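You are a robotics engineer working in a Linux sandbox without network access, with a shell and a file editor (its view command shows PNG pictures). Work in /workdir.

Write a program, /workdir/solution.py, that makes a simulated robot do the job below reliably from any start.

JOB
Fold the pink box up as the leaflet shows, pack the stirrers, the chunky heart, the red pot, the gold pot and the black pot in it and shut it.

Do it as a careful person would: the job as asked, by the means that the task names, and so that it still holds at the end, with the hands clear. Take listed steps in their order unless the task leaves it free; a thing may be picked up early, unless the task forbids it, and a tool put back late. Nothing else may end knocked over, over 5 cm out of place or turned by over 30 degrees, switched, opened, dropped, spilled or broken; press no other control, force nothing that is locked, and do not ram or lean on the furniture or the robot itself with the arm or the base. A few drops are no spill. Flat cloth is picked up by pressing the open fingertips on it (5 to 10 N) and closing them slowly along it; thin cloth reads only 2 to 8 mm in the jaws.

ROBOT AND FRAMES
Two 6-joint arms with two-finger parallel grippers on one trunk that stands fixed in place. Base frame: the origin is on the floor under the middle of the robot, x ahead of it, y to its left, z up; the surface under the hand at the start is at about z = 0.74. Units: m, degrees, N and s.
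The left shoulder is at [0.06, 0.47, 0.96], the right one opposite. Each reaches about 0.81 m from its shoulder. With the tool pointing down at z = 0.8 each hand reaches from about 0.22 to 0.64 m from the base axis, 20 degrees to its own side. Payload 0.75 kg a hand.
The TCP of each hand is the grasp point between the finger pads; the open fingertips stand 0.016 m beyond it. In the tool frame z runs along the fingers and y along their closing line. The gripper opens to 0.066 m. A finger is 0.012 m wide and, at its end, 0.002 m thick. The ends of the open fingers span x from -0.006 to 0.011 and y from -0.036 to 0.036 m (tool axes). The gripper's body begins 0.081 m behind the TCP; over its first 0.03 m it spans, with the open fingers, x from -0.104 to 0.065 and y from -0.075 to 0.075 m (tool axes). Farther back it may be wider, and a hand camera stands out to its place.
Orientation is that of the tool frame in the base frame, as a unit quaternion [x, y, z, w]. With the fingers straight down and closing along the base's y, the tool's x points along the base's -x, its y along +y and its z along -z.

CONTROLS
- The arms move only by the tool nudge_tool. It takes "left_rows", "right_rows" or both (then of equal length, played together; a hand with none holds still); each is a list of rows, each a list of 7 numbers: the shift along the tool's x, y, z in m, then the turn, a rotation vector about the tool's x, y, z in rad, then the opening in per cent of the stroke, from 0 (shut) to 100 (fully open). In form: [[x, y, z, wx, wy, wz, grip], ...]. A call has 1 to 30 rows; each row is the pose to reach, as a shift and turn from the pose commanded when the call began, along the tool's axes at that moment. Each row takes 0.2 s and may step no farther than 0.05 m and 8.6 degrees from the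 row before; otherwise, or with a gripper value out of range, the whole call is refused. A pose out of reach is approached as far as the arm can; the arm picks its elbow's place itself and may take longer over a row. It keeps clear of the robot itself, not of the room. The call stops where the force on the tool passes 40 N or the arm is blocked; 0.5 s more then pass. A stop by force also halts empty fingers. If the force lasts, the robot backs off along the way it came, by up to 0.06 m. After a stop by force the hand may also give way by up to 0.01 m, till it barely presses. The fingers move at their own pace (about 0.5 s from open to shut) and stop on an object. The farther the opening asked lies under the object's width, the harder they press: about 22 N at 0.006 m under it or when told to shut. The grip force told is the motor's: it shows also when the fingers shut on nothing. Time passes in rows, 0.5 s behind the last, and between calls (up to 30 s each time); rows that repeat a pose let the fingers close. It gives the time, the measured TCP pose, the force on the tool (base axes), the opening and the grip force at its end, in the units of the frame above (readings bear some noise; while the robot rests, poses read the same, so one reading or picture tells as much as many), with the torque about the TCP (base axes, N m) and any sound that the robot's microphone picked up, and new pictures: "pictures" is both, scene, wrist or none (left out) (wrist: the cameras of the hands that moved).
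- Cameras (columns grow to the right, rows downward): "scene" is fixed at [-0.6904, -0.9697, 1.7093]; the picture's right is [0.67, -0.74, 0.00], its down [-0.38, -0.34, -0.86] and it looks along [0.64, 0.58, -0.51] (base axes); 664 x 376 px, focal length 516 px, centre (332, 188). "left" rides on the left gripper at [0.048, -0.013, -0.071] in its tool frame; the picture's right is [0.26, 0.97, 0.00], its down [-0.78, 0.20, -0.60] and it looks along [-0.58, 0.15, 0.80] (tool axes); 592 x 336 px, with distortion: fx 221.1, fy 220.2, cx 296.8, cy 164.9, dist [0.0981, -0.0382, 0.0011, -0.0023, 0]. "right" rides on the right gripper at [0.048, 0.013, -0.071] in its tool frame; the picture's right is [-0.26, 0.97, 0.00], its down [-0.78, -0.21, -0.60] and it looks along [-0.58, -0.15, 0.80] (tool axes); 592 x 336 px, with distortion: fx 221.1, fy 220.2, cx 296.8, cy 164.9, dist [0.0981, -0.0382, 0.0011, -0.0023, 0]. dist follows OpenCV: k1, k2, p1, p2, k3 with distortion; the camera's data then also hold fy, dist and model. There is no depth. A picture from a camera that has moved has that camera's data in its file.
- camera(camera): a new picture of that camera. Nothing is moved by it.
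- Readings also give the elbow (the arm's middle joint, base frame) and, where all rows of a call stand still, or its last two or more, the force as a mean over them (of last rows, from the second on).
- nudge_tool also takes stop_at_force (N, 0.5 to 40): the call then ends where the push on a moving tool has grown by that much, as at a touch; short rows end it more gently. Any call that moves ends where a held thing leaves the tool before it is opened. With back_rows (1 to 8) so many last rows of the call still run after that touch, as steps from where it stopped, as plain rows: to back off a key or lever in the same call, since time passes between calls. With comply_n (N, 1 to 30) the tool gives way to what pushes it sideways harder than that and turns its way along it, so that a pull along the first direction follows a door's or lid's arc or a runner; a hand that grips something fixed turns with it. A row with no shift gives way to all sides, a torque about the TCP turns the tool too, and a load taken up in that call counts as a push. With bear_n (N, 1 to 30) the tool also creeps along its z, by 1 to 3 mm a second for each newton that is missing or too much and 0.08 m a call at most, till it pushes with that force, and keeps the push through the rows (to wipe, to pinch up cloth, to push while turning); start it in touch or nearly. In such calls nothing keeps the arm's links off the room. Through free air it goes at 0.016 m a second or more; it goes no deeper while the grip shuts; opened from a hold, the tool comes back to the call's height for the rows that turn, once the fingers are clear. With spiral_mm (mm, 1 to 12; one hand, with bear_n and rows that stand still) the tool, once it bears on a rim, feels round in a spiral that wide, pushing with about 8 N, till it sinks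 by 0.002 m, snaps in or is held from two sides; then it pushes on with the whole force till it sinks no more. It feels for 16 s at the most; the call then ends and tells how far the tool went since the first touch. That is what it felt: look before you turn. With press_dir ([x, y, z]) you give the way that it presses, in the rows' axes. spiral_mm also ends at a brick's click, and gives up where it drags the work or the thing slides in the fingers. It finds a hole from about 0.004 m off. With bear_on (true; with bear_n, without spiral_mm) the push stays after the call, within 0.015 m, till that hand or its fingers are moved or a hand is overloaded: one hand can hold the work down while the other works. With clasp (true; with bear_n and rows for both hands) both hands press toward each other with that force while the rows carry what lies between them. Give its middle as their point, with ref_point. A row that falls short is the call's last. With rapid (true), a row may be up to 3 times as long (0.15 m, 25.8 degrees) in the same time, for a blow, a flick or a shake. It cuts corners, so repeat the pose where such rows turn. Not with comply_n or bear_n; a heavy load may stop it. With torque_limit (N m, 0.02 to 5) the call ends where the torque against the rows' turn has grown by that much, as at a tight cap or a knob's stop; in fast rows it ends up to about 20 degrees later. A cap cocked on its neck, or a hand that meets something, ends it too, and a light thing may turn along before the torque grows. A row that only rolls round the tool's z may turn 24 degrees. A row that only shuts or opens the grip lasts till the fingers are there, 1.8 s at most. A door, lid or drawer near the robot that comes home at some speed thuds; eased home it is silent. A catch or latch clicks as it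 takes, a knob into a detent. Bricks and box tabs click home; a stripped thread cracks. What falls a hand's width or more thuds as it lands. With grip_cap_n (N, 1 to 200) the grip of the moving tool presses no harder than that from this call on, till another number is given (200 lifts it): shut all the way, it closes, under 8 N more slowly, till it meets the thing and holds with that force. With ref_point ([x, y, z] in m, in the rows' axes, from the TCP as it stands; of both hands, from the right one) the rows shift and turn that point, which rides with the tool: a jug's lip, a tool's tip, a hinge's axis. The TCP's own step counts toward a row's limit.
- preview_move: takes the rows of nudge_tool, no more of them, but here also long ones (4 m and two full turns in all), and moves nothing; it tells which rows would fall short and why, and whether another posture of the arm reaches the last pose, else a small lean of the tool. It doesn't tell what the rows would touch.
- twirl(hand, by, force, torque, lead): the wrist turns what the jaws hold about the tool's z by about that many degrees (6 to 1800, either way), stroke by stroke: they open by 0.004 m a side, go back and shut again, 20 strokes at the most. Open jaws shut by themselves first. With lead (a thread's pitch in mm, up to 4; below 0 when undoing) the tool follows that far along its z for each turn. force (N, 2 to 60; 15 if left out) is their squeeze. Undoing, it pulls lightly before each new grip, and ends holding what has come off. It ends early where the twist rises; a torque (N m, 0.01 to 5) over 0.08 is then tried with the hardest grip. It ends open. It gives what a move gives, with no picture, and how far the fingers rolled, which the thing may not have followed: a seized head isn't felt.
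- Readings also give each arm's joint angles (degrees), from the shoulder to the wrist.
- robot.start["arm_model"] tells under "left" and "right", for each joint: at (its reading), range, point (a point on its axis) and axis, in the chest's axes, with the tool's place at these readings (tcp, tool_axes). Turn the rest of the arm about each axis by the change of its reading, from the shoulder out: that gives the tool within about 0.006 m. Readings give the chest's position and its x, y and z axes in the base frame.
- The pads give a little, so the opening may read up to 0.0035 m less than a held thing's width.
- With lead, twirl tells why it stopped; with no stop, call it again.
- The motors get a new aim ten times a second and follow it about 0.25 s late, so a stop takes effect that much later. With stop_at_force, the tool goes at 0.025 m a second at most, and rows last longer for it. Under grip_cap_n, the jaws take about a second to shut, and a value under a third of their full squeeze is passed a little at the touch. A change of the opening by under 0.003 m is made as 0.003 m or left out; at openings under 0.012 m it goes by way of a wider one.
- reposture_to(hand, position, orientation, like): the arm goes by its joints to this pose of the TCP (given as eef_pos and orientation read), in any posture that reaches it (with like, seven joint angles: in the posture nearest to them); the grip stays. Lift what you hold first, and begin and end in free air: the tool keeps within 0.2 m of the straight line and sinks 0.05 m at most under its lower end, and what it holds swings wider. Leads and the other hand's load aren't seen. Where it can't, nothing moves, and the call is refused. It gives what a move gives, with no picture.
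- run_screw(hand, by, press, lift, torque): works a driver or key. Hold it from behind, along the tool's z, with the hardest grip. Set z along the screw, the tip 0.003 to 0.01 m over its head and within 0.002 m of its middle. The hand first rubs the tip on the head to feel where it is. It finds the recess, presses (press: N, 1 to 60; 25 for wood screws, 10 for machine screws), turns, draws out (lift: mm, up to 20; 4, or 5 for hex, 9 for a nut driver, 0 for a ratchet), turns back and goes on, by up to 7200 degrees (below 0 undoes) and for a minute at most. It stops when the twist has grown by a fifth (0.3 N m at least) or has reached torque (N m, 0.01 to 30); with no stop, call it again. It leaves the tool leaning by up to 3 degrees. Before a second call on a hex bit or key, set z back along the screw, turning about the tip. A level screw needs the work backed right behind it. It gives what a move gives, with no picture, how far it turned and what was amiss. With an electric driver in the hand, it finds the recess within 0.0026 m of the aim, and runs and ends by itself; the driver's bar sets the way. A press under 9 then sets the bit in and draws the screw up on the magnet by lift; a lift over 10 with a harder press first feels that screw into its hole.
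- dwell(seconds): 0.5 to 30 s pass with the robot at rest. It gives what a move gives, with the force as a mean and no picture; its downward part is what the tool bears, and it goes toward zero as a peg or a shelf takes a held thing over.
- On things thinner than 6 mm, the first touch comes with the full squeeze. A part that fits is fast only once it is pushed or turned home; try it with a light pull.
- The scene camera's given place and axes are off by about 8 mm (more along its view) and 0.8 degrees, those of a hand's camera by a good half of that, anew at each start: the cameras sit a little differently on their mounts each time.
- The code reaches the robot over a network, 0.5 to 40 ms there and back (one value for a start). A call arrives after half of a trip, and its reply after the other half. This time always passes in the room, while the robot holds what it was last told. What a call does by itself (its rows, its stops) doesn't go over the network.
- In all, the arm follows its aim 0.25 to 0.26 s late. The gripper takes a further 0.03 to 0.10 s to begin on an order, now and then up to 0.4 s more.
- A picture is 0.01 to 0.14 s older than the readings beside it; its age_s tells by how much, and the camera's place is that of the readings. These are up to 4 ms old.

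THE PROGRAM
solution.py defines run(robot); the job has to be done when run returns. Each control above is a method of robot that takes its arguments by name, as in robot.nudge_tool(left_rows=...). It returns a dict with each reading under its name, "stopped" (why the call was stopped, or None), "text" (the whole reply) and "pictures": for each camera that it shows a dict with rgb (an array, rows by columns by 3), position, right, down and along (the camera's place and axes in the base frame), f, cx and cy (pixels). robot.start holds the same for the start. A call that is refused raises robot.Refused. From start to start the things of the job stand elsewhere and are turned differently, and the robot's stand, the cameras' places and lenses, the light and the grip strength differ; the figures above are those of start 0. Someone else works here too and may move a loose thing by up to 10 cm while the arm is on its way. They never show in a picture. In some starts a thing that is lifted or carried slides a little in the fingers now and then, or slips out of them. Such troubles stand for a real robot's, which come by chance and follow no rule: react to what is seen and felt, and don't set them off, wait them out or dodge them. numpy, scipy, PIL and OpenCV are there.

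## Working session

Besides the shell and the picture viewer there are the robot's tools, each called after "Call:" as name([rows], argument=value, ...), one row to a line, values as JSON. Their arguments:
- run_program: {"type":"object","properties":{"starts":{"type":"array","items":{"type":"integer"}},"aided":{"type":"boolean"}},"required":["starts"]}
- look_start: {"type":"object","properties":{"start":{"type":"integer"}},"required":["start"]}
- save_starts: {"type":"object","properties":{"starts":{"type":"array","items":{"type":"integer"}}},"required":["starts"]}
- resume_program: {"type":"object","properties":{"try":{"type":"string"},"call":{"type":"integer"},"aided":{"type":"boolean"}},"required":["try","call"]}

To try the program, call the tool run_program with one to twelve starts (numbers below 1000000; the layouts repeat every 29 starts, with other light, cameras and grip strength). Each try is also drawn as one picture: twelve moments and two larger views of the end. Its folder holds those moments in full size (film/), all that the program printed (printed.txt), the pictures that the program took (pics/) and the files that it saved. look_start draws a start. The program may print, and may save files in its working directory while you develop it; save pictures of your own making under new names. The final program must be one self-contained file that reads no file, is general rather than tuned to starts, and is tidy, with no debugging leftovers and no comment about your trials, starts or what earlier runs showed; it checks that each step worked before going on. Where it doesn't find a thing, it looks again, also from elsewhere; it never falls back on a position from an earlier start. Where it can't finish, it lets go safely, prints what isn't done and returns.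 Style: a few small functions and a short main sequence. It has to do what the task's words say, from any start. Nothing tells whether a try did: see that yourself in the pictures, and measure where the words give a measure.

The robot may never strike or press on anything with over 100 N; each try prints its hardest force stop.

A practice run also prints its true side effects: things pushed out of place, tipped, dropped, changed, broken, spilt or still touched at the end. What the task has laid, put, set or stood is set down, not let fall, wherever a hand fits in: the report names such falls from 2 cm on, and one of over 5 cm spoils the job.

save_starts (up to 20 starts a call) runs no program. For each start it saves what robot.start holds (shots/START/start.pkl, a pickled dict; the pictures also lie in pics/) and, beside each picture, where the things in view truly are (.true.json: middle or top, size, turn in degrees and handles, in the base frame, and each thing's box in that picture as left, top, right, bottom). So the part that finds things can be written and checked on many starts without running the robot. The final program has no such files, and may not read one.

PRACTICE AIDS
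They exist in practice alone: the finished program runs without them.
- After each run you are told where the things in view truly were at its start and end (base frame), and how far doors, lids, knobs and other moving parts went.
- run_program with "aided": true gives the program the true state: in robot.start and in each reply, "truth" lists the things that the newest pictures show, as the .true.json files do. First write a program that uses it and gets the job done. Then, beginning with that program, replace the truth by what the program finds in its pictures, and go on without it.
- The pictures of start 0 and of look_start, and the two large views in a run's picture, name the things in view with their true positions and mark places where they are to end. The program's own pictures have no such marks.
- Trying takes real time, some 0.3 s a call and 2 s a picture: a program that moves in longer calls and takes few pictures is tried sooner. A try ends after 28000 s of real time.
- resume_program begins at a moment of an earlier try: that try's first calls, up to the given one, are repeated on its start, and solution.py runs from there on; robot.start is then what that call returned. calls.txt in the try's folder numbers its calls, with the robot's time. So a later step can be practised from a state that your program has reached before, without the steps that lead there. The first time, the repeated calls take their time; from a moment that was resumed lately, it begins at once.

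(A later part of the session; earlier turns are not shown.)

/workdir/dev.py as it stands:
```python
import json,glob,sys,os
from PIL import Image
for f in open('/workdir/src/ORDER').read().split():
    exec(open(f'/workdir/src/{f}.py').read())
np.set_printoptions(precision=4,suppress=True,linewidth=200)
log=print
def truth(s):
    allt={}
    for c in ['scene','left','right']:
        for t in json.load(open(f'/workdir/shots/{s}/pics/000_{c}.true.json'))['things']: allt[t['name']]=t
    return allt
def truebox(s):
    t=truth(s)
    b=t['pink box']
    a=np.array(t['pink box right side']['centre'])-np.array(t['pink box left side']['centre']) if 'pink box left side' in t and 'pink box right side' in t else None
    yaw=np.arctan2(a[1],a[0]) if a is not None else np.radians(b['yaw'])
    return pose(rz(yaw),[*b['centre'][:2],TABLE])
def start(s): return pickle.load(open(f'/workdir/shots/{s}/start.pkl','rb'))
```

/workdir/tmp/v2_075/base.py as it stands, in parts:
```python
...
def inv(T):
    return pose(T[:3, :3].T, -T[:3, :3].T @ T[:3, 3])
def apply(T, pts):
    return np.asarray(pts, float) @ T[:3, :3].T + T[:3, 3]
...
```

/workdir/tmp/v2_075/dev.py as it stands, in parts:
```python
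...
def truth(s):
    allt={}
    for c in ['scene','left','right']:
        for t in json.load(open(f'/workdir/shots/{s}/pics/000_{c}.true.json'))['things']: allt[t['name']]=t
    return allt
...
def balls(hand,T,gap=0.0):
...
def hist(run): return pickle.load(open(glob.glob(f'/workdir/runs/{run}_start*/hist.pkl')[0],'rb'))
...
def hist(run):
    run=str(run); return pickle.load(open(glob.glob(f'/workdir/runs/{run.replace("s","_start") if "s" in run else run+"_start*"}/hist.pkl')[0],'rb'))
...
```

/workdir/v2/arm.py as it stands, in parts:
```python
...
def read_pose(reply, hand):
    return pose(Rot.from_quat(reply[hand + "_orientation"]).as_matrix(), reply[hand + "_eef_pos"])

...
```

```bash
cd /workdir && cat roll.sh sum.sh && sed -n '/SNAP pack/,$p' runs/076_start30/log.txt | cut -c1-260 | head -90; cat tmp/k3.py; cat v2/dev.py
```

```text
#!/bin/bash
# usage: roll.sh RUNDIRGLOB from to maxlines
for d in $(ls -d /workdir/runs/$1); do echo "--- $(basename $d)"; sed -n "/SNAP $2/,/SNAP $3/p" $d/log.txt | awk '/^STOP.*held thing/{printf "s%s ", $2; next} /^STOP/{printf "FORCE%s ", $2; next} /^SHORT/{if (!p) {match($0,/the arm[^;]*/); printf "SHORT%s(%s) ", $2, substr($0,RSTART+8,RLENGTH-8)}; p=1; next} {p=0; print}' | sed 's/  */ /g; s/\[ /[/g; s/\. / /g; s/\.\]/]/g' | cut -c1-135 | head -${4:-40}; done
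#!/bin/bash
for d in $(ls -dt /workdir/runs/*_start* | head -$1 | sort -t t -k3 -n); do echo "--- $(basename $d): $(grep SNAP $d/log.txt | awk '{printf "%s@%s ", substr($3,1,7), $4}') $(tail -1 $d/log.txt)"; awk '/^STOP.*held thing/{printf "s%s ", $2} /^STOP/&&!/held thing/{printf "FORCE%s ", $2} /^SHORT/{n++; if (n<7) {match($0,/the arm[^;]*/); printf "SHORT%s(%s,%s) ", $2, substr($3,3,1), substr($0,RSTART+19,RLENGTH-19)}} /^OFF/{m++; if (m<6) printf "OFF%s%s ", $2, substr($3,1,1)} END{print ""}' $d/log.txt; grep -E "Trouble:|Error" $d/log.txt | cut -c1-120; done
== SNAP pack 561
[563] #51 stir 0.67 [515 101] (([ 4, -4]), 0)
[565] #52 red  0.22 [482 266] (([-51,  14]), 0)
[567] #53 red  0.94 [536 248] (([ 3, -4]), 0)
[569] #54 blac 0.24 [319 207] (([-116, -161]), 0)
[571] #55 blac 0.42 [646 133] (([ 211, -235]), 0)
[573] #56 blac 0.81 [439 365] (([ 4, -3]), 0)
[575] #57l 0.69 [373 -72 181] [-2 -3  0] 
[577] #58 stir 0.79 [513 101] (([ 2, -4]), 0)
[579] #59 stir 0.72 [512 101] (([ 1, -4]), 0)
[582]    gripped 0.0191  
[586]    put 0.0191 [-5.3 11.   5. ]  
[590] #60l 0.71 [373 -72 181] [-2 -3  0] 
[592] #61 stir 0.73 [322 -66] (([-1, -4]), 0)
[594] #62l 0.71 [374 -71 181] [-1 -2  0] 
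[596] #63 chun 0.91 [315 183] (([ 1, -1]), 0)
[598] #64 chun 0.95 [315 183] (([ 1, -1]), 0)
[601]    gripped 0.0  
[605] #65l 0.71 [374 -72 180] [-1 -3 -1] 
[607] #66 chun 0.69 [240 223] (([ 1, -1]), 0)
[609] #67 chun 0.96 [240 222] (([ 1, -2]), 0)
SHORT 610 ["left hand out of reach, approached as far as the arm can: row 6 (row 6: the arm would meet the robot's body; short by 0.011 m and 0.0 degrees)"]
OFF 611 left [ 0.0004 -0.0229  0.0201]
SHORT 612 ["left hand out of reach, approached as far as the arm can: row 1 (row 1: the arm would meet the robot's body; short by 0.01 m and 1.0 degrees)"]
SHORT 614 ["left hand out of reach, approached as far as the arm can: row 1 (row 1: the arm would meet the robot's body; short by 0.031 m and 1.0 degrees)"]
[615]    gripped 0.0  
SHORT 616 ["left hand out of reach, approached as far as the arm can: row 2 (row 2: the arm would meet the robot's body; short by 0.026 m and 1.0 degrees)"]
SHORT 618 ["left hand out of reach, approached as far as the arm can: row 1 (row 1: the arm would meet the robot's body; short by 0.025 m and 1.0 degrees)"]
[621] #68l 0.72 [374 -72 180] [-1 -3 -1] 
[623] #69 chun 0.93 [240 224] (([1, 0]), 0)
[625] #70 chun 0.95 [240 222] (([ 1, -2]), 0)
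SHORT 626 ["left hand out of reach, approached as far as the arm can: row 6 (row 6: the arm would meet the robot's body; short by 0.007 m and 0.0 degrees)"]
OFF 627 left [ 0.0012 -0.0195  0.0172]
SHORT 628 ["left hand out of reach, approached as far as the arm can: row 1 (row 1: the arm would meet the robot's body; short by 0.011 m and 1.0 degrees)"]
SHORT 630 ["left hand out of reach, approached as far as the arm can: row 1 (row 1: the arm would meet the robot's body; short by 0.029 m and 1.0 degrees)"]
[631]    gripped 0.0  
SHORT 632 ["left hand out of reach, approached as far as the arm can: row 2 (row 2: the arm would meet the robot's body; short by 0.026 m and 1.0 degrees)"]
SHORT 634 ["left hand out of reach, approached as far as the arm can: row 1 (row 1: the arm would meet the robot's body; short by 0.021 m and 1.0 degrees)"]
[637] #71l 0.71 [374 -72 180] [-1 -3 -1] 
[639] #72 chun 0.93 [239 223] (([ 0, -1]), 0)
[641] #73 chun 0.95 [240 223] (([ 1, -1]), 0)
SHORT 642 ["left hand out of reach, approached as far as the arm can: row 5 (row 5: the arm would meet the robot's body; short by 0.003 m and 0.0 degrees)"]
OFF 643 left [ 0.0007 -0.0231  0.0197]
SHORT 644 ["left hand out of reach, approached as far as the arm can: row 1 (row 1: the arm would meet the robot's body; short by 0.011 m and 1.0 degrees)"]
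SHORT 646 ["left hand out of reach, approached as far as the arm can: row 1 (row 1: the arm would meet the robot's body; short by 0.031 m and 1.0 degrees)"]
[647]    gripped 0.0  
SHORT 648 ["left hand out of reach, approached as far as the arm can: row 2 (row 2: the arm would meet the robot's body; short by 0.025 m and 1.0 degrees)"]
SHORT 650 ["left hand out of reach, approached as far as the arm can: row 1 (row 1: the arm would meet the robot's body; short by 0.023 m and 1.0 degrees)"]
[653] #74l 0.70 [374 -71 180] [-1 -2 -1] 
[655] #75 chun 0.93 [240 224] (([1, 0]), 0)
[657] #76 chun 0.95 [240 222] (([ 1, -2]), 0)
SHORT 658 ["left hand out of reach, approached as far as the arm can: row 6 (row 6: the arm would meet the robot's body; short by 0.009 m and 0.0 degrees)"]
OFF 659 left [ 0.0008 -0.0207  0.0188]
SHORT 660 ["left hand out of reach, approached as far as the arm can: row 1 (row 1: the arm would meet the robot's body; short by 0.01 m and 1.0 degrees)"]
SHORT 662 ["left hand out of reach, approached as far as the arm can: row 1 (row 1: the arm would meet the robot's body; short by 0.03 m and 1.0 degrees)"]
[663]    gripped 0.0  
SHORT 664 ["left hand out of reach, approached as far as the arm can: row 2 (row 2: the arm would meet the robot's body; short by 0.026 m and 1.0 degrees)"]
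SHORT 666 ["left hand out of reach, approached as far as the arm can: row 1 (row 1: the arm would meet the robot's body; short by 0.024 m and 1.0 degrees)"]
[669] #77l 0.70 [374 -71 180] [-1 -2 -1] 
[671] #78 chun 0.93 [240 223] (([ 1, -1]), 0)
[673] #79 chun 0.95 [240 222] (([ 1, -2]), 0)
SHORT 674 ["left hand out of reach, approached as far as the arm can: row 5 (row 5: the arm would meet the robot's body; short by 0.004 m and 0.0 degrees)"]
OFF 675 left [-0.0005 -0.0234  0.0207]
SHORT 676 ["left hand out of reach, approached as far as the arm can: row 1 (row 1: the arm would meet the robot's body; short by 0.009 m and 1.0 degrees)"]
SHORT 678 ["left hand out of reach, approached as far as the arm can: row 1 (row 1: the arm would meet the robot's body; short by 0.031 m and 1.0 degrees)"]
[679]    gripped 0.0  
SHORT 680 ["left hand out of reach, approached as far as the arm can: row 2 (row 2: the arm would meet the robot's body; short by 0.025 m and 1.0 degrees)"]
SHORT 682 ["left hand out of reach, approached as far as the arm can: row 1 (row 1: the arm would meet the robot's body; short by 0.024 m and 1.0 degrees)"]
[685] #80l 0.72 [374 -71 180] [-1 -2 -1] 
[687] #81 chun 0.93 [240 224] (([1, 0]), 0)
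[689] #82 chun 0.95 [240 223] (([ 1, -1]), 0)
SHORT 690 ["left hand out of reach, approached as far as the arm can: row 6 (row 6: the arm would meet the robot's body; short by 0.01 m and 0.0 degrees)"]
OFF 691 left [ 0.0009 -0.0219  0.0192]
SHORT 692 ["left hand out of reach, approached as far as the arm can: row 1 (row 1: the arm would meet the robot's body; short by 0.01 m and 1.0 degrees)"]
SHORT 694 ["left hand out of reach, approached as far as the arm can: row 1 (row 1: the arm would meet the robot's body; short by 0.029 m and 1.0 degrees)"]
[695]    gripped 0.0  
SHORT 696 ["left hand out of reach, approached as far as the arm can: row 2 (row 2: the arm would meet the robot's body; short by 0.027 m and 1.0 degrees)"]
SHORT 698 ["left hand out of reach, approached as far as the arm can: row 1 (row 1: the arm would meet the robot's body; short by 0.023 m and 1.0 degrees)"]
[701] #83l 0.72 [374 -71 180] [-1 -2 -1] 
[703] #84 chun 0.93 [240 223] (([ 1, -1]), 0)
[705] #85 chun 0.95 [240 222] (([ 1, -2]), 0)
SHORT 706 ["left hand out of reach, approached as far as the arm can: row 6 (row 6: the arm would meet the robot's body; short by 0.007 m and 0.0 degrees)"]
OFF 707 left [ 0.0019 -0.0198  0.0172]
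SHORT 708 ["left hand out of reach, approached as far as the arm can: row 1 (row 1: the arm would meet the robot's body; short by 0.012 m and 1.0 degrees)"]
SHORT 710 ["left hand out of reach, approached as far as the arm can: row 1 (row 1: the arm would meet the robot's body; short by 0.031 m and 1.0 degrees)"]
[711]    gripped 0.0  
SHORT 712 ["left hand out of reach, approached as far as the arm can: row 2 (row 2: the arm would meet the robot's body; short by 0.026 m and 1.0 degrees)"]
SHORT 714 ["left hand out of reach, approached as far as the arm can: row 1 (row 1: the arm would meet the robot's body; short by 0.022 m and 1.0 degrees)"]
RETRY Traceback (most recent call last):
  File "solution.py", line 1373, in attempt
exec(open('v2/dev.py').read())
def clear2(TL,TR,gl=0.0,gr=0.0):
    a,b=balls('left',TL,gl),balls('right',TR,gr)
    D=np.linalg.norm(a[:,None,:3]-b[None,:,:3],axis=2)-a[:,None,3]-b[None,:,3]
    return 1e3*D.min()
def plat(T,g=0):
    B=balls('right',T,g); return 1e3*np.min(np.hypot(np.maximum(B[:,0]-0.17,0),np.maximum(B[:,2]-0.833,0))-B[:,3])
def cmd(arm,T,F=np.zeros(3)):
    q=arm.motors(T); return fk(arm.hand,q-droop(q)+give(arm.hand,q,F))
rigs=[state(r,'roll_inner')[1] for r in ('071s2','071s6','071s8','071s21','071s23','071s25','068s1','068s20')]
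F=flat(0.376,-0.075,np.pi)
if __name__=='__main__':
  for xl,ll in ((-0.045,0),(-0.068,8)):
    L=hand_at(F,[xl,-0.083,0.013],slant(-X,ll),-Y); print(xl,Q('left',L))
    for x,ly,lx,cl in ((0.075,11,22,X),(0.08,22,13,-X),(0.08,20,18,-X-0.3*Y),(0.08,25,20,-X-0.4*Y),(0.08,15,15,-X-0.2*Y),(0.08,15,22,-X-Y)):
        top=lambda h: hand_at(F,[x,-0.081,h],slant(-Y,ly)+slant(-X,lx)+Z,cl)
        cs=[];ps=[];q6=[];q5=[]
        for rig in rigs:
            l,r=rig.arms; 
            Ts=[cmd(r,top(0.08)),cmd(r,top(0.055),-33*Z)]
            cs.append(min(clear2(cmd(l,L),T,0.014) for T in Ts)); ps.append(min(plat(T) for T in Ts)); q6.append(np.degrees(r.motors(top(0.055))[5])); q5.append(np.degrees(r.motors(top(0.055))[4]))
        print('  ',x,ly,lx,cl,np.round([min(cs),max(cs)]),np.round([min(ps),max(ps)]),np.round([min(q6),max(q6)]),round(min(q5)))
  for s in (2,8,23):
    H={k:r for k,c,r in hist(f'071s{s}')}
    for k,r in H.items():
        if "robot's body" in r['text']: T=read_pose(r,'right'); print(s,k,T[:3,3],T[:3,2].round(2),round(plat(T,r['right_finger_gap'])),r['right_finger_gap'],r['text'].split("robot's body")[1][:30])
import json,glob,sys,os,time,pickle
from PIL import Image
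def load(names):
    for f in names.split(): exec(compile(open(f'/workdir/v2/{f}.py').read(),f,'exec'),globals())
load('base cam arm model')
np.set_printoptions(precision=4,suppress=True,linewidth=200)
log=print
def shots(run): return pickle.load(open(glob.glob(f'/workdir/runs/{run}_start*/shots.pkl')[0],'rb'))
def angles_of(s): return {k:v['now'] for k,v in s['truth'].items() if 'now' in v}
log=print; tru=note=noted=lambda *a,**k:None; load('hands track calib box fold things pack shut')
class FakeArm:
    def __init__(s,shot):
        tool,s.gap=shot['tools'][shot['hand']=='right']; s.mount=inv(tool)@shot['cam']; s.error=np.zeros(15); s.q=None
def view_of(s):
    v=View(s['pic'],None if s['hand']=='scene' else FakeArm(s)); v.camera=lambda: s['cam']; return v
def draw(v,T,angles,fit=None,k=1.5):
    Ts=frames(angles); o,p,al,ac,cut=visible_edges(Ts,T[:3,3],1/v.pic['f']); P=placed(Ts[o],p); ok=v.shows(T,P)
    im=cv2.resize(v.pic['rgb'],None,fx=k,fy=k,interpolation=cv2.INTER_CUBIC)
    for a in v.pixels(T,P[ok]): cv2.circle(im,tuple(((a+.5)*k-.5).round().astype(int)),1,(0,0,255),-1)
    if fit:
        for a,c in zip(fit.match.found,fit.close): cv2.circle(im,tuple(((a+.5)*k-.5).round().astype(int)),1,(0,255,0) if c else (255,255,0),-1)
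    return im[::-1,::-1] if v.arm else im
def save(ims,cols=2):
    h,w=max(i.shape[0] for i in ims),max(i.shape[1] for i in ims); M=np.zeros((h*((len(ims)+cols-1)//cols),w*min(cols,len(ims)),3),np.uint8)
    for i,im in enumerate(ims): M[h*(i//cols):h*(i//cols)+im.shape[0],w*(i%cols):w*(i%cols)+im.shape[1]]=im
    Image.fromarray(M).save('/workdir/tmp/m.png')
def truth(s):
    allt={}
    for c in ['scene','left','right']:
        for t in json.load(open(f'/workdir/shots/{s}/pics/000_{c}.true.json'))['things']: allt[t['name']]=t
    return allt
def truebox(s):
    t=truth(s); b=t['pink box']
    a=np.array(t['pink box right side']['centre'])-np.array(t['pink box left side']['centre']) if 'pink box left side' in t and 'pink box right side' in t else None
    return flat(*b['centre'][:2],np.arctan2(a[1],a[0]) if a is not None else np.radians(b['yaw']))
def start(s): return pickle.load(open(f'/workdir/shots/{s}/start.pkl','rb'))
def err(A,B): return ((planar(A)-planar(B))*[1e3,1e3,57.3]).round().astype(int)
def balls(hand,T,gap=0.0):
    b=[(0.004,s*(gap/2+0.002+0.2*d),0.016-d,0.005+0.22*d) for s in(-1,1) for d in np.arange(0,0.09,0.015)]
    b+=[(0,y,-0.1,0.022) for y in np.linspace(-0.055,0.055,6)]+[(x,y,-0.1,0.024) for x in(-0.04,-0.08) for y in (-0.012,0.012)]+[(0.05,0,-0.085,0.025)]
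    b+=[(0,0,z,0.035) for z in(-0.13,-0.16,-0.2)]
    b=np.array(b); P=np.c_[apply(T,b[:,:3]),b[:,3]]
    q=ik(hand,T)
    if q is None: return None
    e=shoulder(hand)+rz(SIGN[hand]*q[0])@ry(q[1]+UPPER_LEAN)[:,2]*UPPER; w=T[:3,3]-HAND*T[:3,2]
    return np.r_[P,[[*(w+(e-w)*t),0.035] for t in np.linspace(0,1,10)]]
def clear(TL,TR,gl=0.0,gr=0.0):
    a,b=balls('left',TL,gl),balls('right',TR,gr)
    if a is None or b is None: return np.nan
    return round(1e3*(np.linalg.norm(a[:,None,:3]-b[None,:,:3],axis=2)-a[:,None,3]-b[None,:,3]).min())
def Q(hand,T):
    q=ik(hand,T); return None if q is None else np.degrees(q).round()
def hist(run): return pickle.load(open(glob.glob(f'/workdir/runs/{run}_start*/hist.pkl')[0],'rb'))
def state(run,name):
    sys.modules['<run_path>']=sys.modules['__main__']
    return pickle.load(open(glob.glob(f'/workdir/runs/{run}_start*/state_{name}.pkl')[0],'rb'))
def trace(run,name,a,b,hand,names=(),off=0):
    n,rig,box,_=state(run,name); arm=rig.arms[hand=='right']
    for k,c,r in hist(run):
        if a<=k<=b and hand+'_orientation' in r:
            arm.note(r); t={x['name'].replace('pink box ',''):x for x in r.get('truth') or []}; B=t.get('pink box')
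            print(k,c[:5],(tip_of(arm,box.place,off*arm.gap/2)*1e3).round(1),round(arm.gap*1e3,1),arm.squeeze,arm.force,B and (round(B['centre'][0]*1e3),round(B['centre'][1]*1e3),B['yaw'],B['tilt']),[round(t[x]['now']) for x in names if x in t])
def hist(run):
    run=str(run); return pickle.load(open(glob.glob(f'/workdir/runs/{run.replace("s","_start") if "s" in run else run+"_start*"}/hist.pkl')[0],'rb'))
def rdir(run): return glob.glob(f'/workdir/runs/{run.replace("s","_start") if "s" in run else run+"_start*"}')[0]
def shots(run): return pickle.load(open(rdir(run)+'/shots.pkl','rb'))
def state(run,name):
    sys.modules['<run_path>']=sys.modules['__main__']
    return pickle.load(open(rdir(run)+f'/state_{name}.pkl','rb'))
```

View /workdir/start0/pics/000_scene.png

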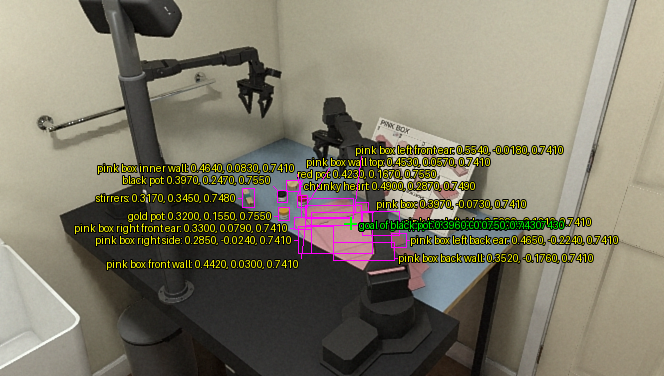

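```bash
cd /workdir && cat > tmp/k4.py <<'EOF'
exec(open('v2/dev.py').read())
H={k:(c,r) for k,c,r in hist('076s30')}
def plat(T,g=0):
    B=balls('left',T,g); d=np.hypot(np.maximum(B[:,0]-0.17,0),np.maximum(B[:,2]-0.833,0))-B[:,3]; i=d.argmin(); return round(1e3*d[i]),apply(inv(T),B[i,:3]).round(3),B[i,:3].round(3)
for k in range(608,620):
    c,r=H[k]
    if 'left_orientation' in r:
        T=read_pose(r,'left'); print(k,c,T[:3,3],T[:3,2].round(2),T[:3,0].round(2),plat(T,r['left_finger_gap']),r['left_finger_gap'],"body" in r['text'])
# where the things stand at the starts
P={}
for s in range(29):
    t=truth(s)
    for k,v in t.items():
        if 'box' not in k: P.setdefault(k,[]).append(v['centre'][:2])
for k,v in P.items(): v=np.array(v); print(k,len(v),v.min(0),v.max(0))
EOF
python3 tmp/k4.py; cat tmp/p1.py
```

```text
608 nudge_tool [0.2296 0.1753 0.8358] [ 0.1   0.56 -0.82] [-0.18 -0.8  -0.57] (10, array([ 0.004,  0.041, -0.014]), array([0.188, 0.172, 0.846])) 0.0655 False
610 nudge_tool [0.2367 0.2024 0.8158] [ 0.1   0.55 -0.83] [-0.17 -0.81 -0.56] (6, array([ 0.004,  0.047, -0.044]), array([0.186, 0.184, 0.851])) 0.0651 True
611 reposture_to [0.2369 0.2026 0.8157] [ 0.1   0.55 -0.83] [-0.17 -0.81 -0.56] (6, array([ 0.004,  0.047, -0.044]), array([0.186, 0.184, 0.85 ])) 0.0651 False
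612 nudge_tool [0.2376 0.2017 0.8147] [ 0.1   0.55 -0.83] [-0.17 -0.81 -0.56] (5, array([ 0.004,  0.047, -0.044]), array([0.187, 0.184, 0.849])) 0.0655 True
613 reposture_to [0.2376 0.2017 0.8146] [ 0.1   0.55 -0.83] [-0.17 -0.81 -0.56] (5, array([ 0.004,  0.047, -0.044]), array([0.187, 0.184, 0.849])) 0.0655 False
614 nudge_tool [0.2384 0.2006 0.813 ] [ 0.11  0.54 -0.83] [-0.17 -0.82 -0.55] (31, array([ 0.05 ,  0.   , -0.085]), array([0.221, 0.114, 0.856])) 0.0 True
615 reposture_to [0.2383 0.2006 0.813 ] [ 0.11  0.54 -0.83] [-0.17 -0.82 -0.55] (31, array([ 0.05 ,  0.   , -0.085]), array([0.221, 0.114, 0.856])) 0.0 False
616 nudge_tool [0.2433 0.2144 0.786 ] [ 0.1   0.55 -0.83] [-0.16 -0.81 -0.56] (-4, array([ 0.004,  0.05 , -0.059]), array([0.188, 0.188, 0.833])) 0.0651 True
617 reposture_to [0.244  0.2146 0.7857] [ 0.1   0.55 -0.83] [-0.16 -0.81 -0.56] (-3, array([ 0.004,  0.05 , -0.059]), array([0.188, 0.188, 0.833])) 0.0655 False
618 nudge_tool [0.2441 0.2146 0.7857] [ 0.1   0.55 -0.83] [-0.16 -0.81 -0.56] (-3, array([ 0.004,  0.05 , -0.059]), array([0.189, 0.188, 0.833])) 0.0655 True
619 reposture_to [0.2441 0.2146 0.7857] [ 0.1   0.55 -0.83] [-0.16 -0.81 -0.56] (-3, array([ 0.004,  0.05 , -0.059]), array([0.189, 0.188, 0.833])) 0.0655 False
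stirrers 29 [0.283 0.084] [0.624 0.382]
chunky heart 28 [0.286 0.107] [0.631 0.36 ]
red pot 28 [0.298 0.107] [0.543 0.388]
gold pot 28 [0.28  0.116] [0.64 0.39]
black pot 29 [0.3  0.12] [0.653 0.382]
__name__='x'; exec(open('tmp/cov.py').read())
W={**TRAY,'left lid wing':95,'right lid wing':92,'lid flap':55}
class B: place=flat(0.372,-0.07,np.pi); angles={**W,'back wall':36}
arm=ARMS['left']
for s in [int(a) for a in sys.argv[1:]]:
    t=truth(s); places={th:flat(*t[th.name]['centre'][:2],np.radians(t[th.name]['yaw'])) for th in THINGS if th.name in t}
    out=[]; t0=time.time()
    for th in list(places):
        try: g,put=plan(arm,B,th,places)
        except Trouble as e: out.append(str(e)); continue
        obs=cKDTree(np.vstack([apply(B.place,surface(B.angles,0.004))]+[apply(p,o.cloud) for o,p in places.items() if o is not th]))
        c1=obs.query(apply(places[th]@g,hand_cloud(th.width+0.022)))[0].min()
        P=apply(B.place@put,np.vstack([hand_cloud(th.width+0.006),apply(inv(g),th.cloud)])); c2=obs.query(P[P[:,2]>TABLE+.012])[0].min()
        places[th]=B.place@put@inv(g)
        out.append(f"{th.name[:3]} l{np.degrees(np.arccos(-g[2,2])):.0f} f{np.degrees(np.arctan2(put[1,2],put[0,2])):.0f} {(put[:2,3]*1e3).round().astype(int)} c{c1*1e3:.0f},{c2*1e3:.0f}")
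    print(s,' | '.join(out),round(time.time()-t0))
```

```bash
cd /workdir && ./roll.sh '076_start16' roll_inner crease_lid 90; ./roll.sh '076_start42' roll_inner crease_lid 70
```

```text
--- 076_start16
== SNAP roll_inner 287
[289] #27r 0.83 [362 -203 181] [-2 3 0] 
[297] #28r 0.82 [387 -78 179] [-1 3 0] 
[304] #29l 0.88 [385 -78 179] [-3 2 0] RS:87/86
[309] roll (-14, 94) [-16 95] 0.0598 0.0 [-10 10 2.4] FW=75 IW=2 WT=14 
[312] roll (33, 76) [32 82] 0.0598 0.0 [-11 15.1 3.7] FW=91 IW=13 LFE=97 RFE=100 WT=36 
[314] roll (34, 50) [31 48] 0.0453 1.9 [-3.8 5.6 9.2] IW=79 LFE=93 LS=82 RFE=91 
[316] roll (33, 33) [34 30] 0.0409 1.9 [-0.7 0.8 6.9] IW=102 
[319] roll (15, 13) [19 13] 0.0189 3.3 [-11.6 15.1 3.9] IW=122 LFE=90 LS=87 WT=44 
[321] pinched 0.0083 [-0.0665 -0.0813 0.012 ] WT=59 
[326] loose FW90 WT54 IW120 LS88 RS88 t 0 L [-66 -83 13] 12.6 3.2 R [81.5 -81.2 64.5] 3.2
[329] pressed FW90 WT66 IW110 LS88 RS88 t 0 L [-67 -83 15] 12.2 2.6 R [84.6 -70.5 41.4] 21.3
[332] loose FW90 WT64 IW112 LS88 RS88 t 0 L [-66 -81 16] 12.2 2.2 R [83.5 -88.4 64.1] 1.1
[335] pressed FW90 WT60 IW116 LS88 RS88 t 0 L [-66 -81 16] 12.2 1.6 R [84.9 -86.7 53.3] 25.6
[336] closed FW90 WT61 IW118 LS88 RS88 t 0 L [-66 -79 16] 8.3 25.9 R [85 -86.2 53.1] 26.4
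[338] again FW90 WT61 IW119 LS88 RS88 t 0 L [-65 -78 16] 8.3 25.9 R [85.3 -85 53.2] 25.8
[339] open FW90 WT58 IW116 LS88 RS88 t 0 L [-66 -78 14] 14.5 0.1 R [85.5 -84.5 53.2] 25.5
[341] loose FW90 WT57 IW118 LS88 RS88 t 0 L [-68 -81 14] 13.1 2.1 R [82.3 -85.8 66 ] -5.2
[344] pressed FW90 WT57 IW118 LS88 RS88 t 0 L [-67 -81 14] 12.9 1.9 R [83.5 -81.6 50.6] 23.8
[345] closed FW90 WT60 IW120 LS88 RS88 t 0 L [-67 -80 16] 8.7 26.3 R [83.5 -81.2 50.6] 24.8
[347] again FW90 WT60 IW119 LS88 RS88 t 0 L [-67 -79 16] 8.7 26.1 R [84.1 -82.4 49.8] 23.6
[348] open FW90 WT60 IW114 LS88 RS88 t 0 L [-67 -80 18] 14.3 1.1 R [84.3 -82.3 49.8] 25.9
[350] loose FW90 WT58 IW115 LS88 RS88 t 0 L [-67 -81 17] 13.3 1.5 R [82 -86.3 60.1] -5.1
[353] pressed FW90 WT58 IW116 LS88 RS88 t 0 L [-66 -81 18] 13.3 1.4 R [82.7 -84.5 53.2] 24.6
[354] closed FW90 WT60 IW119 LS88 RS88 t 0 L [-67 -80 17] 8.5 26.3 R [82.4 -84 52.9] 24.9
[356] again FW90 WT60 IW119 LS88 RS88 t 0 L [-67 -79 18] 8.5 25.7 R [82.7 -83.4 53 ] 25.8
[357] open FW90 WT57 IW115 LS88 RS88 t 0 L [-66 -79 18] 14.7 0.8 R [83.1 -83 53.1] 26.6
[359] loose FW90 WT57 IW116 LS88 RS88 t 0 L [-67 -79 18] 13.6 1.6 R [81.3 -86.1 63.1] -4.9
[362] pressed FW90 WT58 IW116 LS88 RS88 t 0 L [-67 -79 18] 13.6 1.7 R [83 -82.5 50.9] 24.7
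[363] closed FW90 WT60 IW119 LS88 RS88 t 0 L [-67 -79 17] 8.7 26.3 R [83.1 -81.6 50.2] 23.8
[365] again FW90 WT60 IW119 LS88 RS88 t 0 L [-66 -78 17] 8.7 25.9 R [83.4 -81.6 49.8] 23.2
[366] open FW90 WT60 IW113 LS88 RS88 t 0 L [-66 -78 17] 14.0 1.1 R [83.6 -81.4 49.8] 26.0
[368] loose FW90 WT60 IW116 LS88 RS88 t 0 L [-67 -80 18] 12.4 2.0 R [81.7 -87.3 60.5] -6.2
[371] pressed FW90 WT60 IW117 LS88 RS88 t 0 L [-66 -79 18] 12.2 2.1 R [83.2 -80.4 47.1] 20.9
[379] #30r 0.43 [362 -100 181] [-10 -35 0] LS:71/84 RS:87/76 WT:38/32 FW:46/54 IW:65/70
[381] #31r 0.40 [363 -82 181] [-9 -17 0] LS:72/84 RS:97/76 WT:92/32 FW:92/54 IW:87/70
[383] #32r 0.88 [371 -61 181] [-1 4 0] LS:84/84 RS:77/76 WT:52/32 FW:52/54 IW:49/70
[385] #33r 0.87 [370 -61 181] [-2 4 0] LS:85/84 RS:77/76 WT:42/32 FW:52/54 IW:62/70
[387] #34r 0.84 [371 -62 181] [-1 3 0] WT:43/32 IW:63/70
[395] #35r 0.76 [385 -74 180] [-1 2 0] WT:42/32 IW:62/70
[402] #36l 0.84 [386 -73 181] [-3 2 1] RS:87/86 WT:41/32 IW:62/70
[406] roll (44, 72) [40 71] 0.0582 0.5 [-10.1 12.4 2.4] FW=80 
[408] roll (34, 50) [25 34] 0.0481 14.6 [-9.7 11.4 8.2] FW=50 IW=92 WT=23 
[410] roll (33, 33) [31 29] 0.046 21.4 [-5.2 7.3 13 ] FW=55 IW=101 LFE=94 RFE=93 WT=15 
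[413] roll (15, 13) [34 15] 0.0453 24.2 [-12.9 15.1 4.7] FW=68 LFE=111 LS=88 RFE=111 RS=88 
[415] pinched 0.0453 [-0.0655 -0.076 0.0153] 
[417] pinched 0.0453 [-0.0645 -0.0765 0.0162] 
[419] pinched 0.0453 [-0.0641 -0.0759 0.0183] LFE=108 t1
[426] #37r 0.79 [395 -78 179] [-1 5 0] LS:81/84 RS:77/76 WT:24/25 FW:54/54 IW:70/70
[428] #38r 0.83 [394 -80 179] [-2 3 0] 
[436] #39r 0.81 [388 -77 179] [-2 3 0] 
[443] #40l 0.79 [388 -78 180] [-2 1 0] RS:87/86
[447] roll (44, 72) [39 72] 0.0584 1.3 [-11.1 12.9 3.9] FW=78 
[449] roll (34, 50) [36 49] 0.0462 6.8 [-4.1 4.1 11.3] IW=90 LFE=96 LS=88 RFE=100 RS=88 
[451] roll (33, 33) [38 44] 0.043 15.0 [-10.5 10.6 20.9] FW=84 IW=99 LFE=89 LS=85 RFE=105 RS=91 WT=20 
[453] roll (33, 33) [38 42] 0.0421 11.2 [2.9 -2.5 23.7] 
[455] roll (33, 33) [38 41] 0.0421 10.9 [0.6 0.1 24.2] 
s458 [462] roll (15, 13) [17 7] 0.017 1.4 [15.1 -21.6 -4.5] FW=90 IW=119 LS=88 RFE=90 RS=88 WT=53 
[464] pinched 0.0085 [-0.0634 -0.0801 0.0078] WT=59 t1
[469] loose FW90 WT56 IW120 LS88 RS88 t 0 L [-68 -83 8] 12.4 2.8 R [79.9 -81 65 ] 3.7
[472] pressed FW90 WT69 IW108 LS88 RS88 t 1 L [-68 -82 8] 11.7 0.7 R [82.1 -78.9 54.7] 25.9
[473] closed FW90 WT71 IW109 LS88 RS88 t 1 L [-67 -83 8] 8.3 26.4 R [82.4 -78.3 54.4] 26.7
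[475] again FW90 WT73 IW108 LS88 RS88 t 1 L [-67 -83 9] 8.3 25.8 R [82.7 -78.3 54.6] 28.7
HEARD 476 click, click
[476] open FW91 WT82 IW97 LS89 RS89 t 1 L [-68 -83 9] 14.3 0.1 R [82.8 -76.8 53.2] 26.6
[478] free FW91 WT88 IW93 LS89 RS89 t 0 L [-67 -83 9] 20.2 0.0 R [82.6 -76.4 52.6] 30.4
[485] #41r 0.85 [392 -74 180] [-1 6 0] LS:91/89 RS:89/89 WT:96/87 FW:89/89 IW:90/92
== SNAP crease_lid 485
--- 076_start42
== SNAP roll_inner 306
[308] #26r 0.88 [363 -210 180] [1 -8 -1] 
[316] #27r 0.85 [388 -75 179] [2 -7 -1] 
[323] #28l 0.82 [388 -72 180] [1 -5 0] RS:86/86
[328] roll (-14, 94) [-18 92] 0.0598 0.0 [-9.3 10.7 1.5] FW=74 IW=2 WT=14 
[331] roll (33, 76) [29 79] 0.0598 0.0 [-10.2 12.5 5.6] FW=91 IW=12 LFE=96 RFE=96 WT=35 
[333] roll (34, 50) [30 46] 0.0459 1.7 [-1.6 1.5 9.4] IW=72 LFE=92 LS=83 RFE=90 WT=44 
[335] roll (33, 33) [31 26] 0.0412 3.1 [-5.9 6.7 8.1] IW=100 
s338 [342] roll (15, 13) [18 11] 0.017 2.7 [-15.9 15.8 2.6] IW=121 LS=87 
[344] pinched 0.0081 [-0.0648 -0.08 0.0105] WT=59 
[349] loose FW90 WT53 IW121 LS88 RS88 t 0 L [-70 -87 13] 12.7 3.4 R [81.2 -80.9 64.5] 3.0
[352] pressed FW90 WT58 IW117 LS88 RS88 t 0 L [-69 -86 13] 12.1 1.8 R [84.7 -71.1 43 ] 21.5
[355] loose FW90 WT58 IW118 LS88 RS88 t 0 L [-67 -85 12] 12.1 2.0 R [80.4 -86.6 66.4] 2.3
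[358] pressed FW90 WT57 IW119 LS88 RS88 t 0 L [-67 -84 12] 12.1 1.8 R [82 -83.4 52.9] 24.2
[359] closed FW90 WT58 IW121 LS88 RS88 t 0 L [-67 -84 12] 8.7 30.7 R [82 -83.1 52.8] 26.7
[361] again FW90 WT59 IW120 LS88 RS88 t 0 L [-67 -84 12] 8.7 30.8 R [82.3 -83.4 52.8] 25.1
[362] open FW90 WT55 IW119 LS88 RS88 t 0 L [-67 -83 12] 13.9 1.4 R [82.5 -83.1 52.8] 25.8
[364] loose FW90 WT55 IW120 LS88 RS88 t 0 L [-67 -85 12] 12.1 3.5 R [81.8 -86.4 63.5] -5.2
[367] pressed FW90 WT57 IW120 LS88 RS88 t 0 L [-67 -85 12] 11.8 2.5 R [83.1 -81.1 50.3] 25.4
[368] closed FW90 WT58 IW121 LS88 RS88 t 0 L [-67 -85 12] 9.0 31.6 R [83.2 -80.8 50.2] 25.9
[371] again FW90 WT59 IW120 LS88 RS88 t 0 L [-65 -83 12] 8.7 31.0 R [84.4 -84.1 50.3] 23.6
[372] open FW90 WT58 IW117 LS88 RS88 t 0 L [-65 -83 13] 13.9 1.1 R [85.3 -82.9 50.2] 24.8
[374] loose FW90 WT56 IW120 LS88 RS88 t 0 L [-68 -84 13] 12.1 3.0 R [83.3 -88.8 63.3] -5.9
[377] pressed FW90 WT57 IW120 LS88 RS88 t 0 L [-68 -84 13] 12.1 2.6 R [85.1 -81.9 48.8] 25.0
[378] closed FW90 WT59 IW121 LS88 RS88 t 0 L [-68 -84 13] 9.0 30.7 R [85.1 -81.6 48.7] 24.4
[381] again FW90 WT59 IW120 LS88 RS88 t 0 L [-67 -82 13] 8.4 30.6 R [86.3 -84.6 49.9] 23.8
[382] open FW90 WT59 IW118 LS88 RS88 t 0 L [-66 -84 13] 14.6 0.8 R [87 -83.9 50 ] 24.6
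[384] loose FW90 WT54 IW120 LS88 RS88 t 0 L [-68 -85 13] 12.4 3.4 R [85 -88 62.4] -5.5
[387] pressed FW90 WT55 IW120 LS88 RS88 t 0 L [-67 -85 13] 12.1 3.3 R [86.4 -85.3 52.9] 26.1
[388] closed FW91 WT58 IW121 LS88 RS88 t 0 L [-67 -85 13] 8.4 30.8 R [86.4 -84.9 52.9] 25.3
[390] again FW90 WT59 IW120 LS88 RS88 t 0 L [-68 -85 12] 8.4 30.9 R [86.2 -85.4 52.8] 24.9
[391] open FW90 WT54 IW119 LS88 RS88 t 0 L [-68 -85 13] 14.6 1.1 R [86.4 -85.1 52.7] 25.8
[393] loose FW90 WT55 IW120 LS88 RS88 t 0 L [-68 -86 11] 12.7 2.9 R [83 -86.8 62.5] -5.7
[396] pressed FW90 WT56 IW120 LS88 RS88 t 0 L [-67 -85 11] 12.4 2.2 R [84.1 -82.9 50.5] 25.5
[397] closed FW90 WT58 IW121 LS88 RS88 t 0 L [-67 -85 12] 9.0 30.3 R [84.4 -82.7 50.5] 24.4
[400] again FW90 WT59 IW120 LS88 RS88 t 0 L [-66 -81 12] 8.4 31.3 R [85.2 -83.4 50.1] 23.6
[401] open FW90 WT58 IW118 LS88 RS88 t 0 L [-66 -81 12] 13.9 1.5 R [85.2 -83 50 ] 25.2
[408] #29r 0.80 [385 -73 179] [1 -5 0] RS:75/74 LS:79/80 WT:35/27 FW:50/51 IW:63/70
[410] #30r 0.77 [386 -76 178] [2 -7 0] WT:35/27 IW:63/70
[417] #31l 0.77 [385 -72 179] [1 -5 0] RS:87/86 WT:34/27 IW:63/70
[421] roll (44, 72) [40 72] 0.0583 1.0 [-10.7 12.7 2.7] FW=80 RFE=88 
[423] roll (34, 50) [35 49] 0.0474 6.3 [-6.5 6.2 11.3] FW=76 IW=86 LFE=91 LS=87 RFE=92 WT=30 
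[425] roll (33, 33) [28 20] 0.0403 0.6 [-8.8 9.4 5.9] FW=88 IW=105 WT=45 
[428] roll (15, 13) [18 10] 0.018 0.8 [-11.4 13.5 3.1] IW=118 WT=50 
[430] pinched 0.0081 [-0.0656 -0.0811 0.0095] IW=120 WT=59 
[435] loose FW90 WT54 IW120 LS88 RS88 t 0 L [-67 -84 10] 12.7 3.2 R [79.3 -81.5 63.5] 3.6
FORCE438 [440] pressed FW90 WT62 IW114 LS88 RS88 t 1 L [-67 -84 11] 12.4 1.9 R [81.8 -69 40.9] -0.2
[443] loose FW90 WT61 IW114 LS88 RS88 t 1 L [-70 -86 13] 12.4 2.0 R [78.8 -86.4 67.6] 3.4
[446] pressed FW90 WT69 IW108 LS88 RS88 t 1 L [-70 -85 13] 11.8 1.3 R [80.6 -82 54.9] 25.3
[447] closed FW90 WT71 IW109 LS88 RS88 t 1 L [-70 -85 13] 8.4 24.6 R [80.6 -81.6 54.5] 28.6
[449] again FW90 WT72 IW108 LS88 RS88 t 1 L [-70 -85 12] 8.4 25.1 R [80.7 -81.2 54.6] 27.0
HEARD 450 click, click
[450] open FW91 WT82 IW97 LS89 RS89 t 0 L [-70 -85 13] 14.3 0.2 R [80.8 -79.4 53.1] 27.9
[452] free FW91 WT89 IW91 LS89 RS89 t 0 L [-70 -86 14] 20.5 0.0 R [81.2 -78.6 52.2] 31.0
[459] #32r 0.82 [385 -72 178] [1 -6 -1] RS:89/89 LS:89/89 WT:90/89 FW:86/89 IW:84/91
== SNAP crease_lid 459
```

```bash
cd /workdir && ./roll.sh '076_start4[09]' crease_lid raise_back 70
```

```text
--- 076_start40
== SNAP crease_lid 346
[348] #31r 0.80 [386 -77 180] [3 3 0] LLW:-0/0
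[353] seat floor 2.1 gap 52.4/51.8 8.1 
[357] stroke 28 0.0 LLW=8 
[362] #32r 0.80 [389 -76 180] [4 3 0] LLW:8/8
[367] seat floor 2.0 gap 51.7/51.4 3.2 
[374] stroke 44 3.8 LLW=57 
[379] #33r 0.80 [387 -78 179] [4 2 0] LLW:34/31
[384] seat floor 2.0 gap 58.1/58.0 9.3 
s388 [391] over 128 3.2 LLW=101 
[396] #34r 0.82 [378 -75 177] [5 3 0] LLW:59/59
[401] seat floor 1.5 gap 56.6/58.0 0.5 
[406] over 152 0.1 LLW=158 
[411] #35r 0.80 [377 -75 177] [4 3 0] LLW:96/95
[413] #36r 0.84 [375 -75 177] [2 3 0] 
[421] #37r 0.85 [404 -82 180] [2 3 0] 
[423] #38r 0.81 [404 -83 180] [2 2 0] RLW:0/0
[428] seat floor 1.5 gap 50.2/51.8 0.0 
[435] stroke 44 4.1 RLW=53 
[440] #39r 0.81 [408 -81 180] [2 3 0] RLW:28/28
[445] seat floor 1.3 gap 45.6/46.7 0.1 
FORCE448 FORCE452 FORCE456 [458] stroke 44 4.0 RLW=69 
[463] #40r 0.83 [415 -79 181] [2 3 0] RLW:37/37
[468] seat floor 1.8 gap 55.5/58.0 0.0 
[473] over 132 0.0 RLW=136 
[478] #41r 0.82 [420 -78 181] [2 3 0] RLW:81/81
[483] seat floor 1.6 gap 44.8/46.4 0.1 
[488] over 152 0.1 RLW=157 
[493] #42r 0.81 [428 -78 181] [3 2 0] RLW:93/94
[495] #43r 0.78 [428 -78 181] [3 2 0] LF:1/0
[500] seat floor 2.7 gap 55.9/52.6 0.0 
[507] stroke 44 3.0 LF=50 
[512] #44r 0.79 [429 -71 181] [4 2 0] LF:26/26
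[517] seat floor 2.7 gap 46.4/48.1 0.1 
[524] stroke 44 4.3 LF=83 
[529] #45r 0.78 [430 -65 182] [3 2 0] LF:47/47
[534] seat floor 2.9 gap 56.6/58.0 0.1 
[539] over 103 0.0 LF=102 
[544] #46r 0.80 [431 -60 182] [3 2 0] LF:60/60
[546] #47r 0.85 [430 -58 182] [2 4 0] 
[554] #48r 0.85 [375 -70 180] [2 3 0] 
== SNAP raise_back 554
--- 076_start49
== SNAP crease_lid 348
[350] #31r 0.82 [386 -74 181] [-2 4 1] LLW:-0/0
[355] seat floor 3.7 gap 51.7/51.8 7.4 
[359] stroke 28 0.0 LLW=7 
[364] #32r 0.80 [384 -76 181] [-1 4 1] LLW:7/7
[369] seat floor 3.0 gap 54.3/51.5 7.8 
[376] stroke 44 4.4 LLW=58 
FORCE377 [383] #33r 0.80 [379 -76 180] [-1 3 1] LLW:31/30
[388] seat floor 3.0 gap 47.3/45.6 8.9 
[393] stroke 36 0.1 LLW=91 
[398] #34r 0.82 [379 -76 179] [-1 4 1] LLW:47/46
[403] seat floor 2.8 gap 58.0/58.0 5.5 
[408] over 144 0.0 LLW=154 
[413] #35r 0.82 [378 -77 179] [-2 4 1] LLW:92/92
[415] #36r 0.83 [377 -76 179] [-3 5 1] 
[423] #37r 0.85 [406 -81 180] [-2 5 1] 
[425] #38r 0.84 [406 -82 180] [-2 4 1] RLW:-0/0
[430] seat floor 2.8 gap 48.1/51.8 0.1 
[437] stroke 44 4.0 RLW=51 
[442] #39r 0.87 [410 -79 180] [-3 5 1] RLW:28/27
[447] seat floor 2.9 gap 44.7/47.0 0.0 
FORCE449 FORCE452 FORCE455 [457] stroke 28 0.0 
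[462] #40r 0.88 [417 -77 180] [-4 5 1] RLW:27/27
[467] seat floor 2.9 gap 46.5/47.0 0.0 
[474] stroke 44 4.2 RLW=79 
[479] #41r 0.86 [424 -74 181] [-3 5 1] RLW:45/45
[484] seat floor 2.8 gap 57.7/58.0 0.0 
[489] over 143 0.2 RLW=146 
[494] #42r 0.87 [428 -72 181] [-4 5 1] RLW:87/87
[496] #43r 0.79 [429 -72 181] [-3 5 1] LF:0/0
FORCE501 [503] seat floor 2.9 gap 51.2/52.6 1.6 
[505] stroke 12 0.0 
[510] #44r 0.75 [432 -54 181] [-3 5 1] LF:-0/0
[515] seat floor 3.3 gap 52.3/52.6 0.1 
[522] stroke 44 3.2 LF=53 
[527] #45r 0.76 [434 -52 181] [-3 5 1] LF:28/28
[532] seat floor 3.3 gap 47.3/47.5 0.0 
[539] stroke 44 4.5 LF=80 
[544] #46r 0.74 [434 -44 181] [-4 6 1] LF:45/46
[549] seat floor 3.1 gap 56.9/58.0 0.1 
[554] over 103 0.2 LF=101 
[559] #47r 0.79 [435 -41 181] [-3 5 1] LF:58/59
[561] #48r 0.84 [435 -40 181] [-3 7 1] 
[569] #49r 0.87 [373 -68 180] [-3 5 1] 
== SNAP raise_back 569
```

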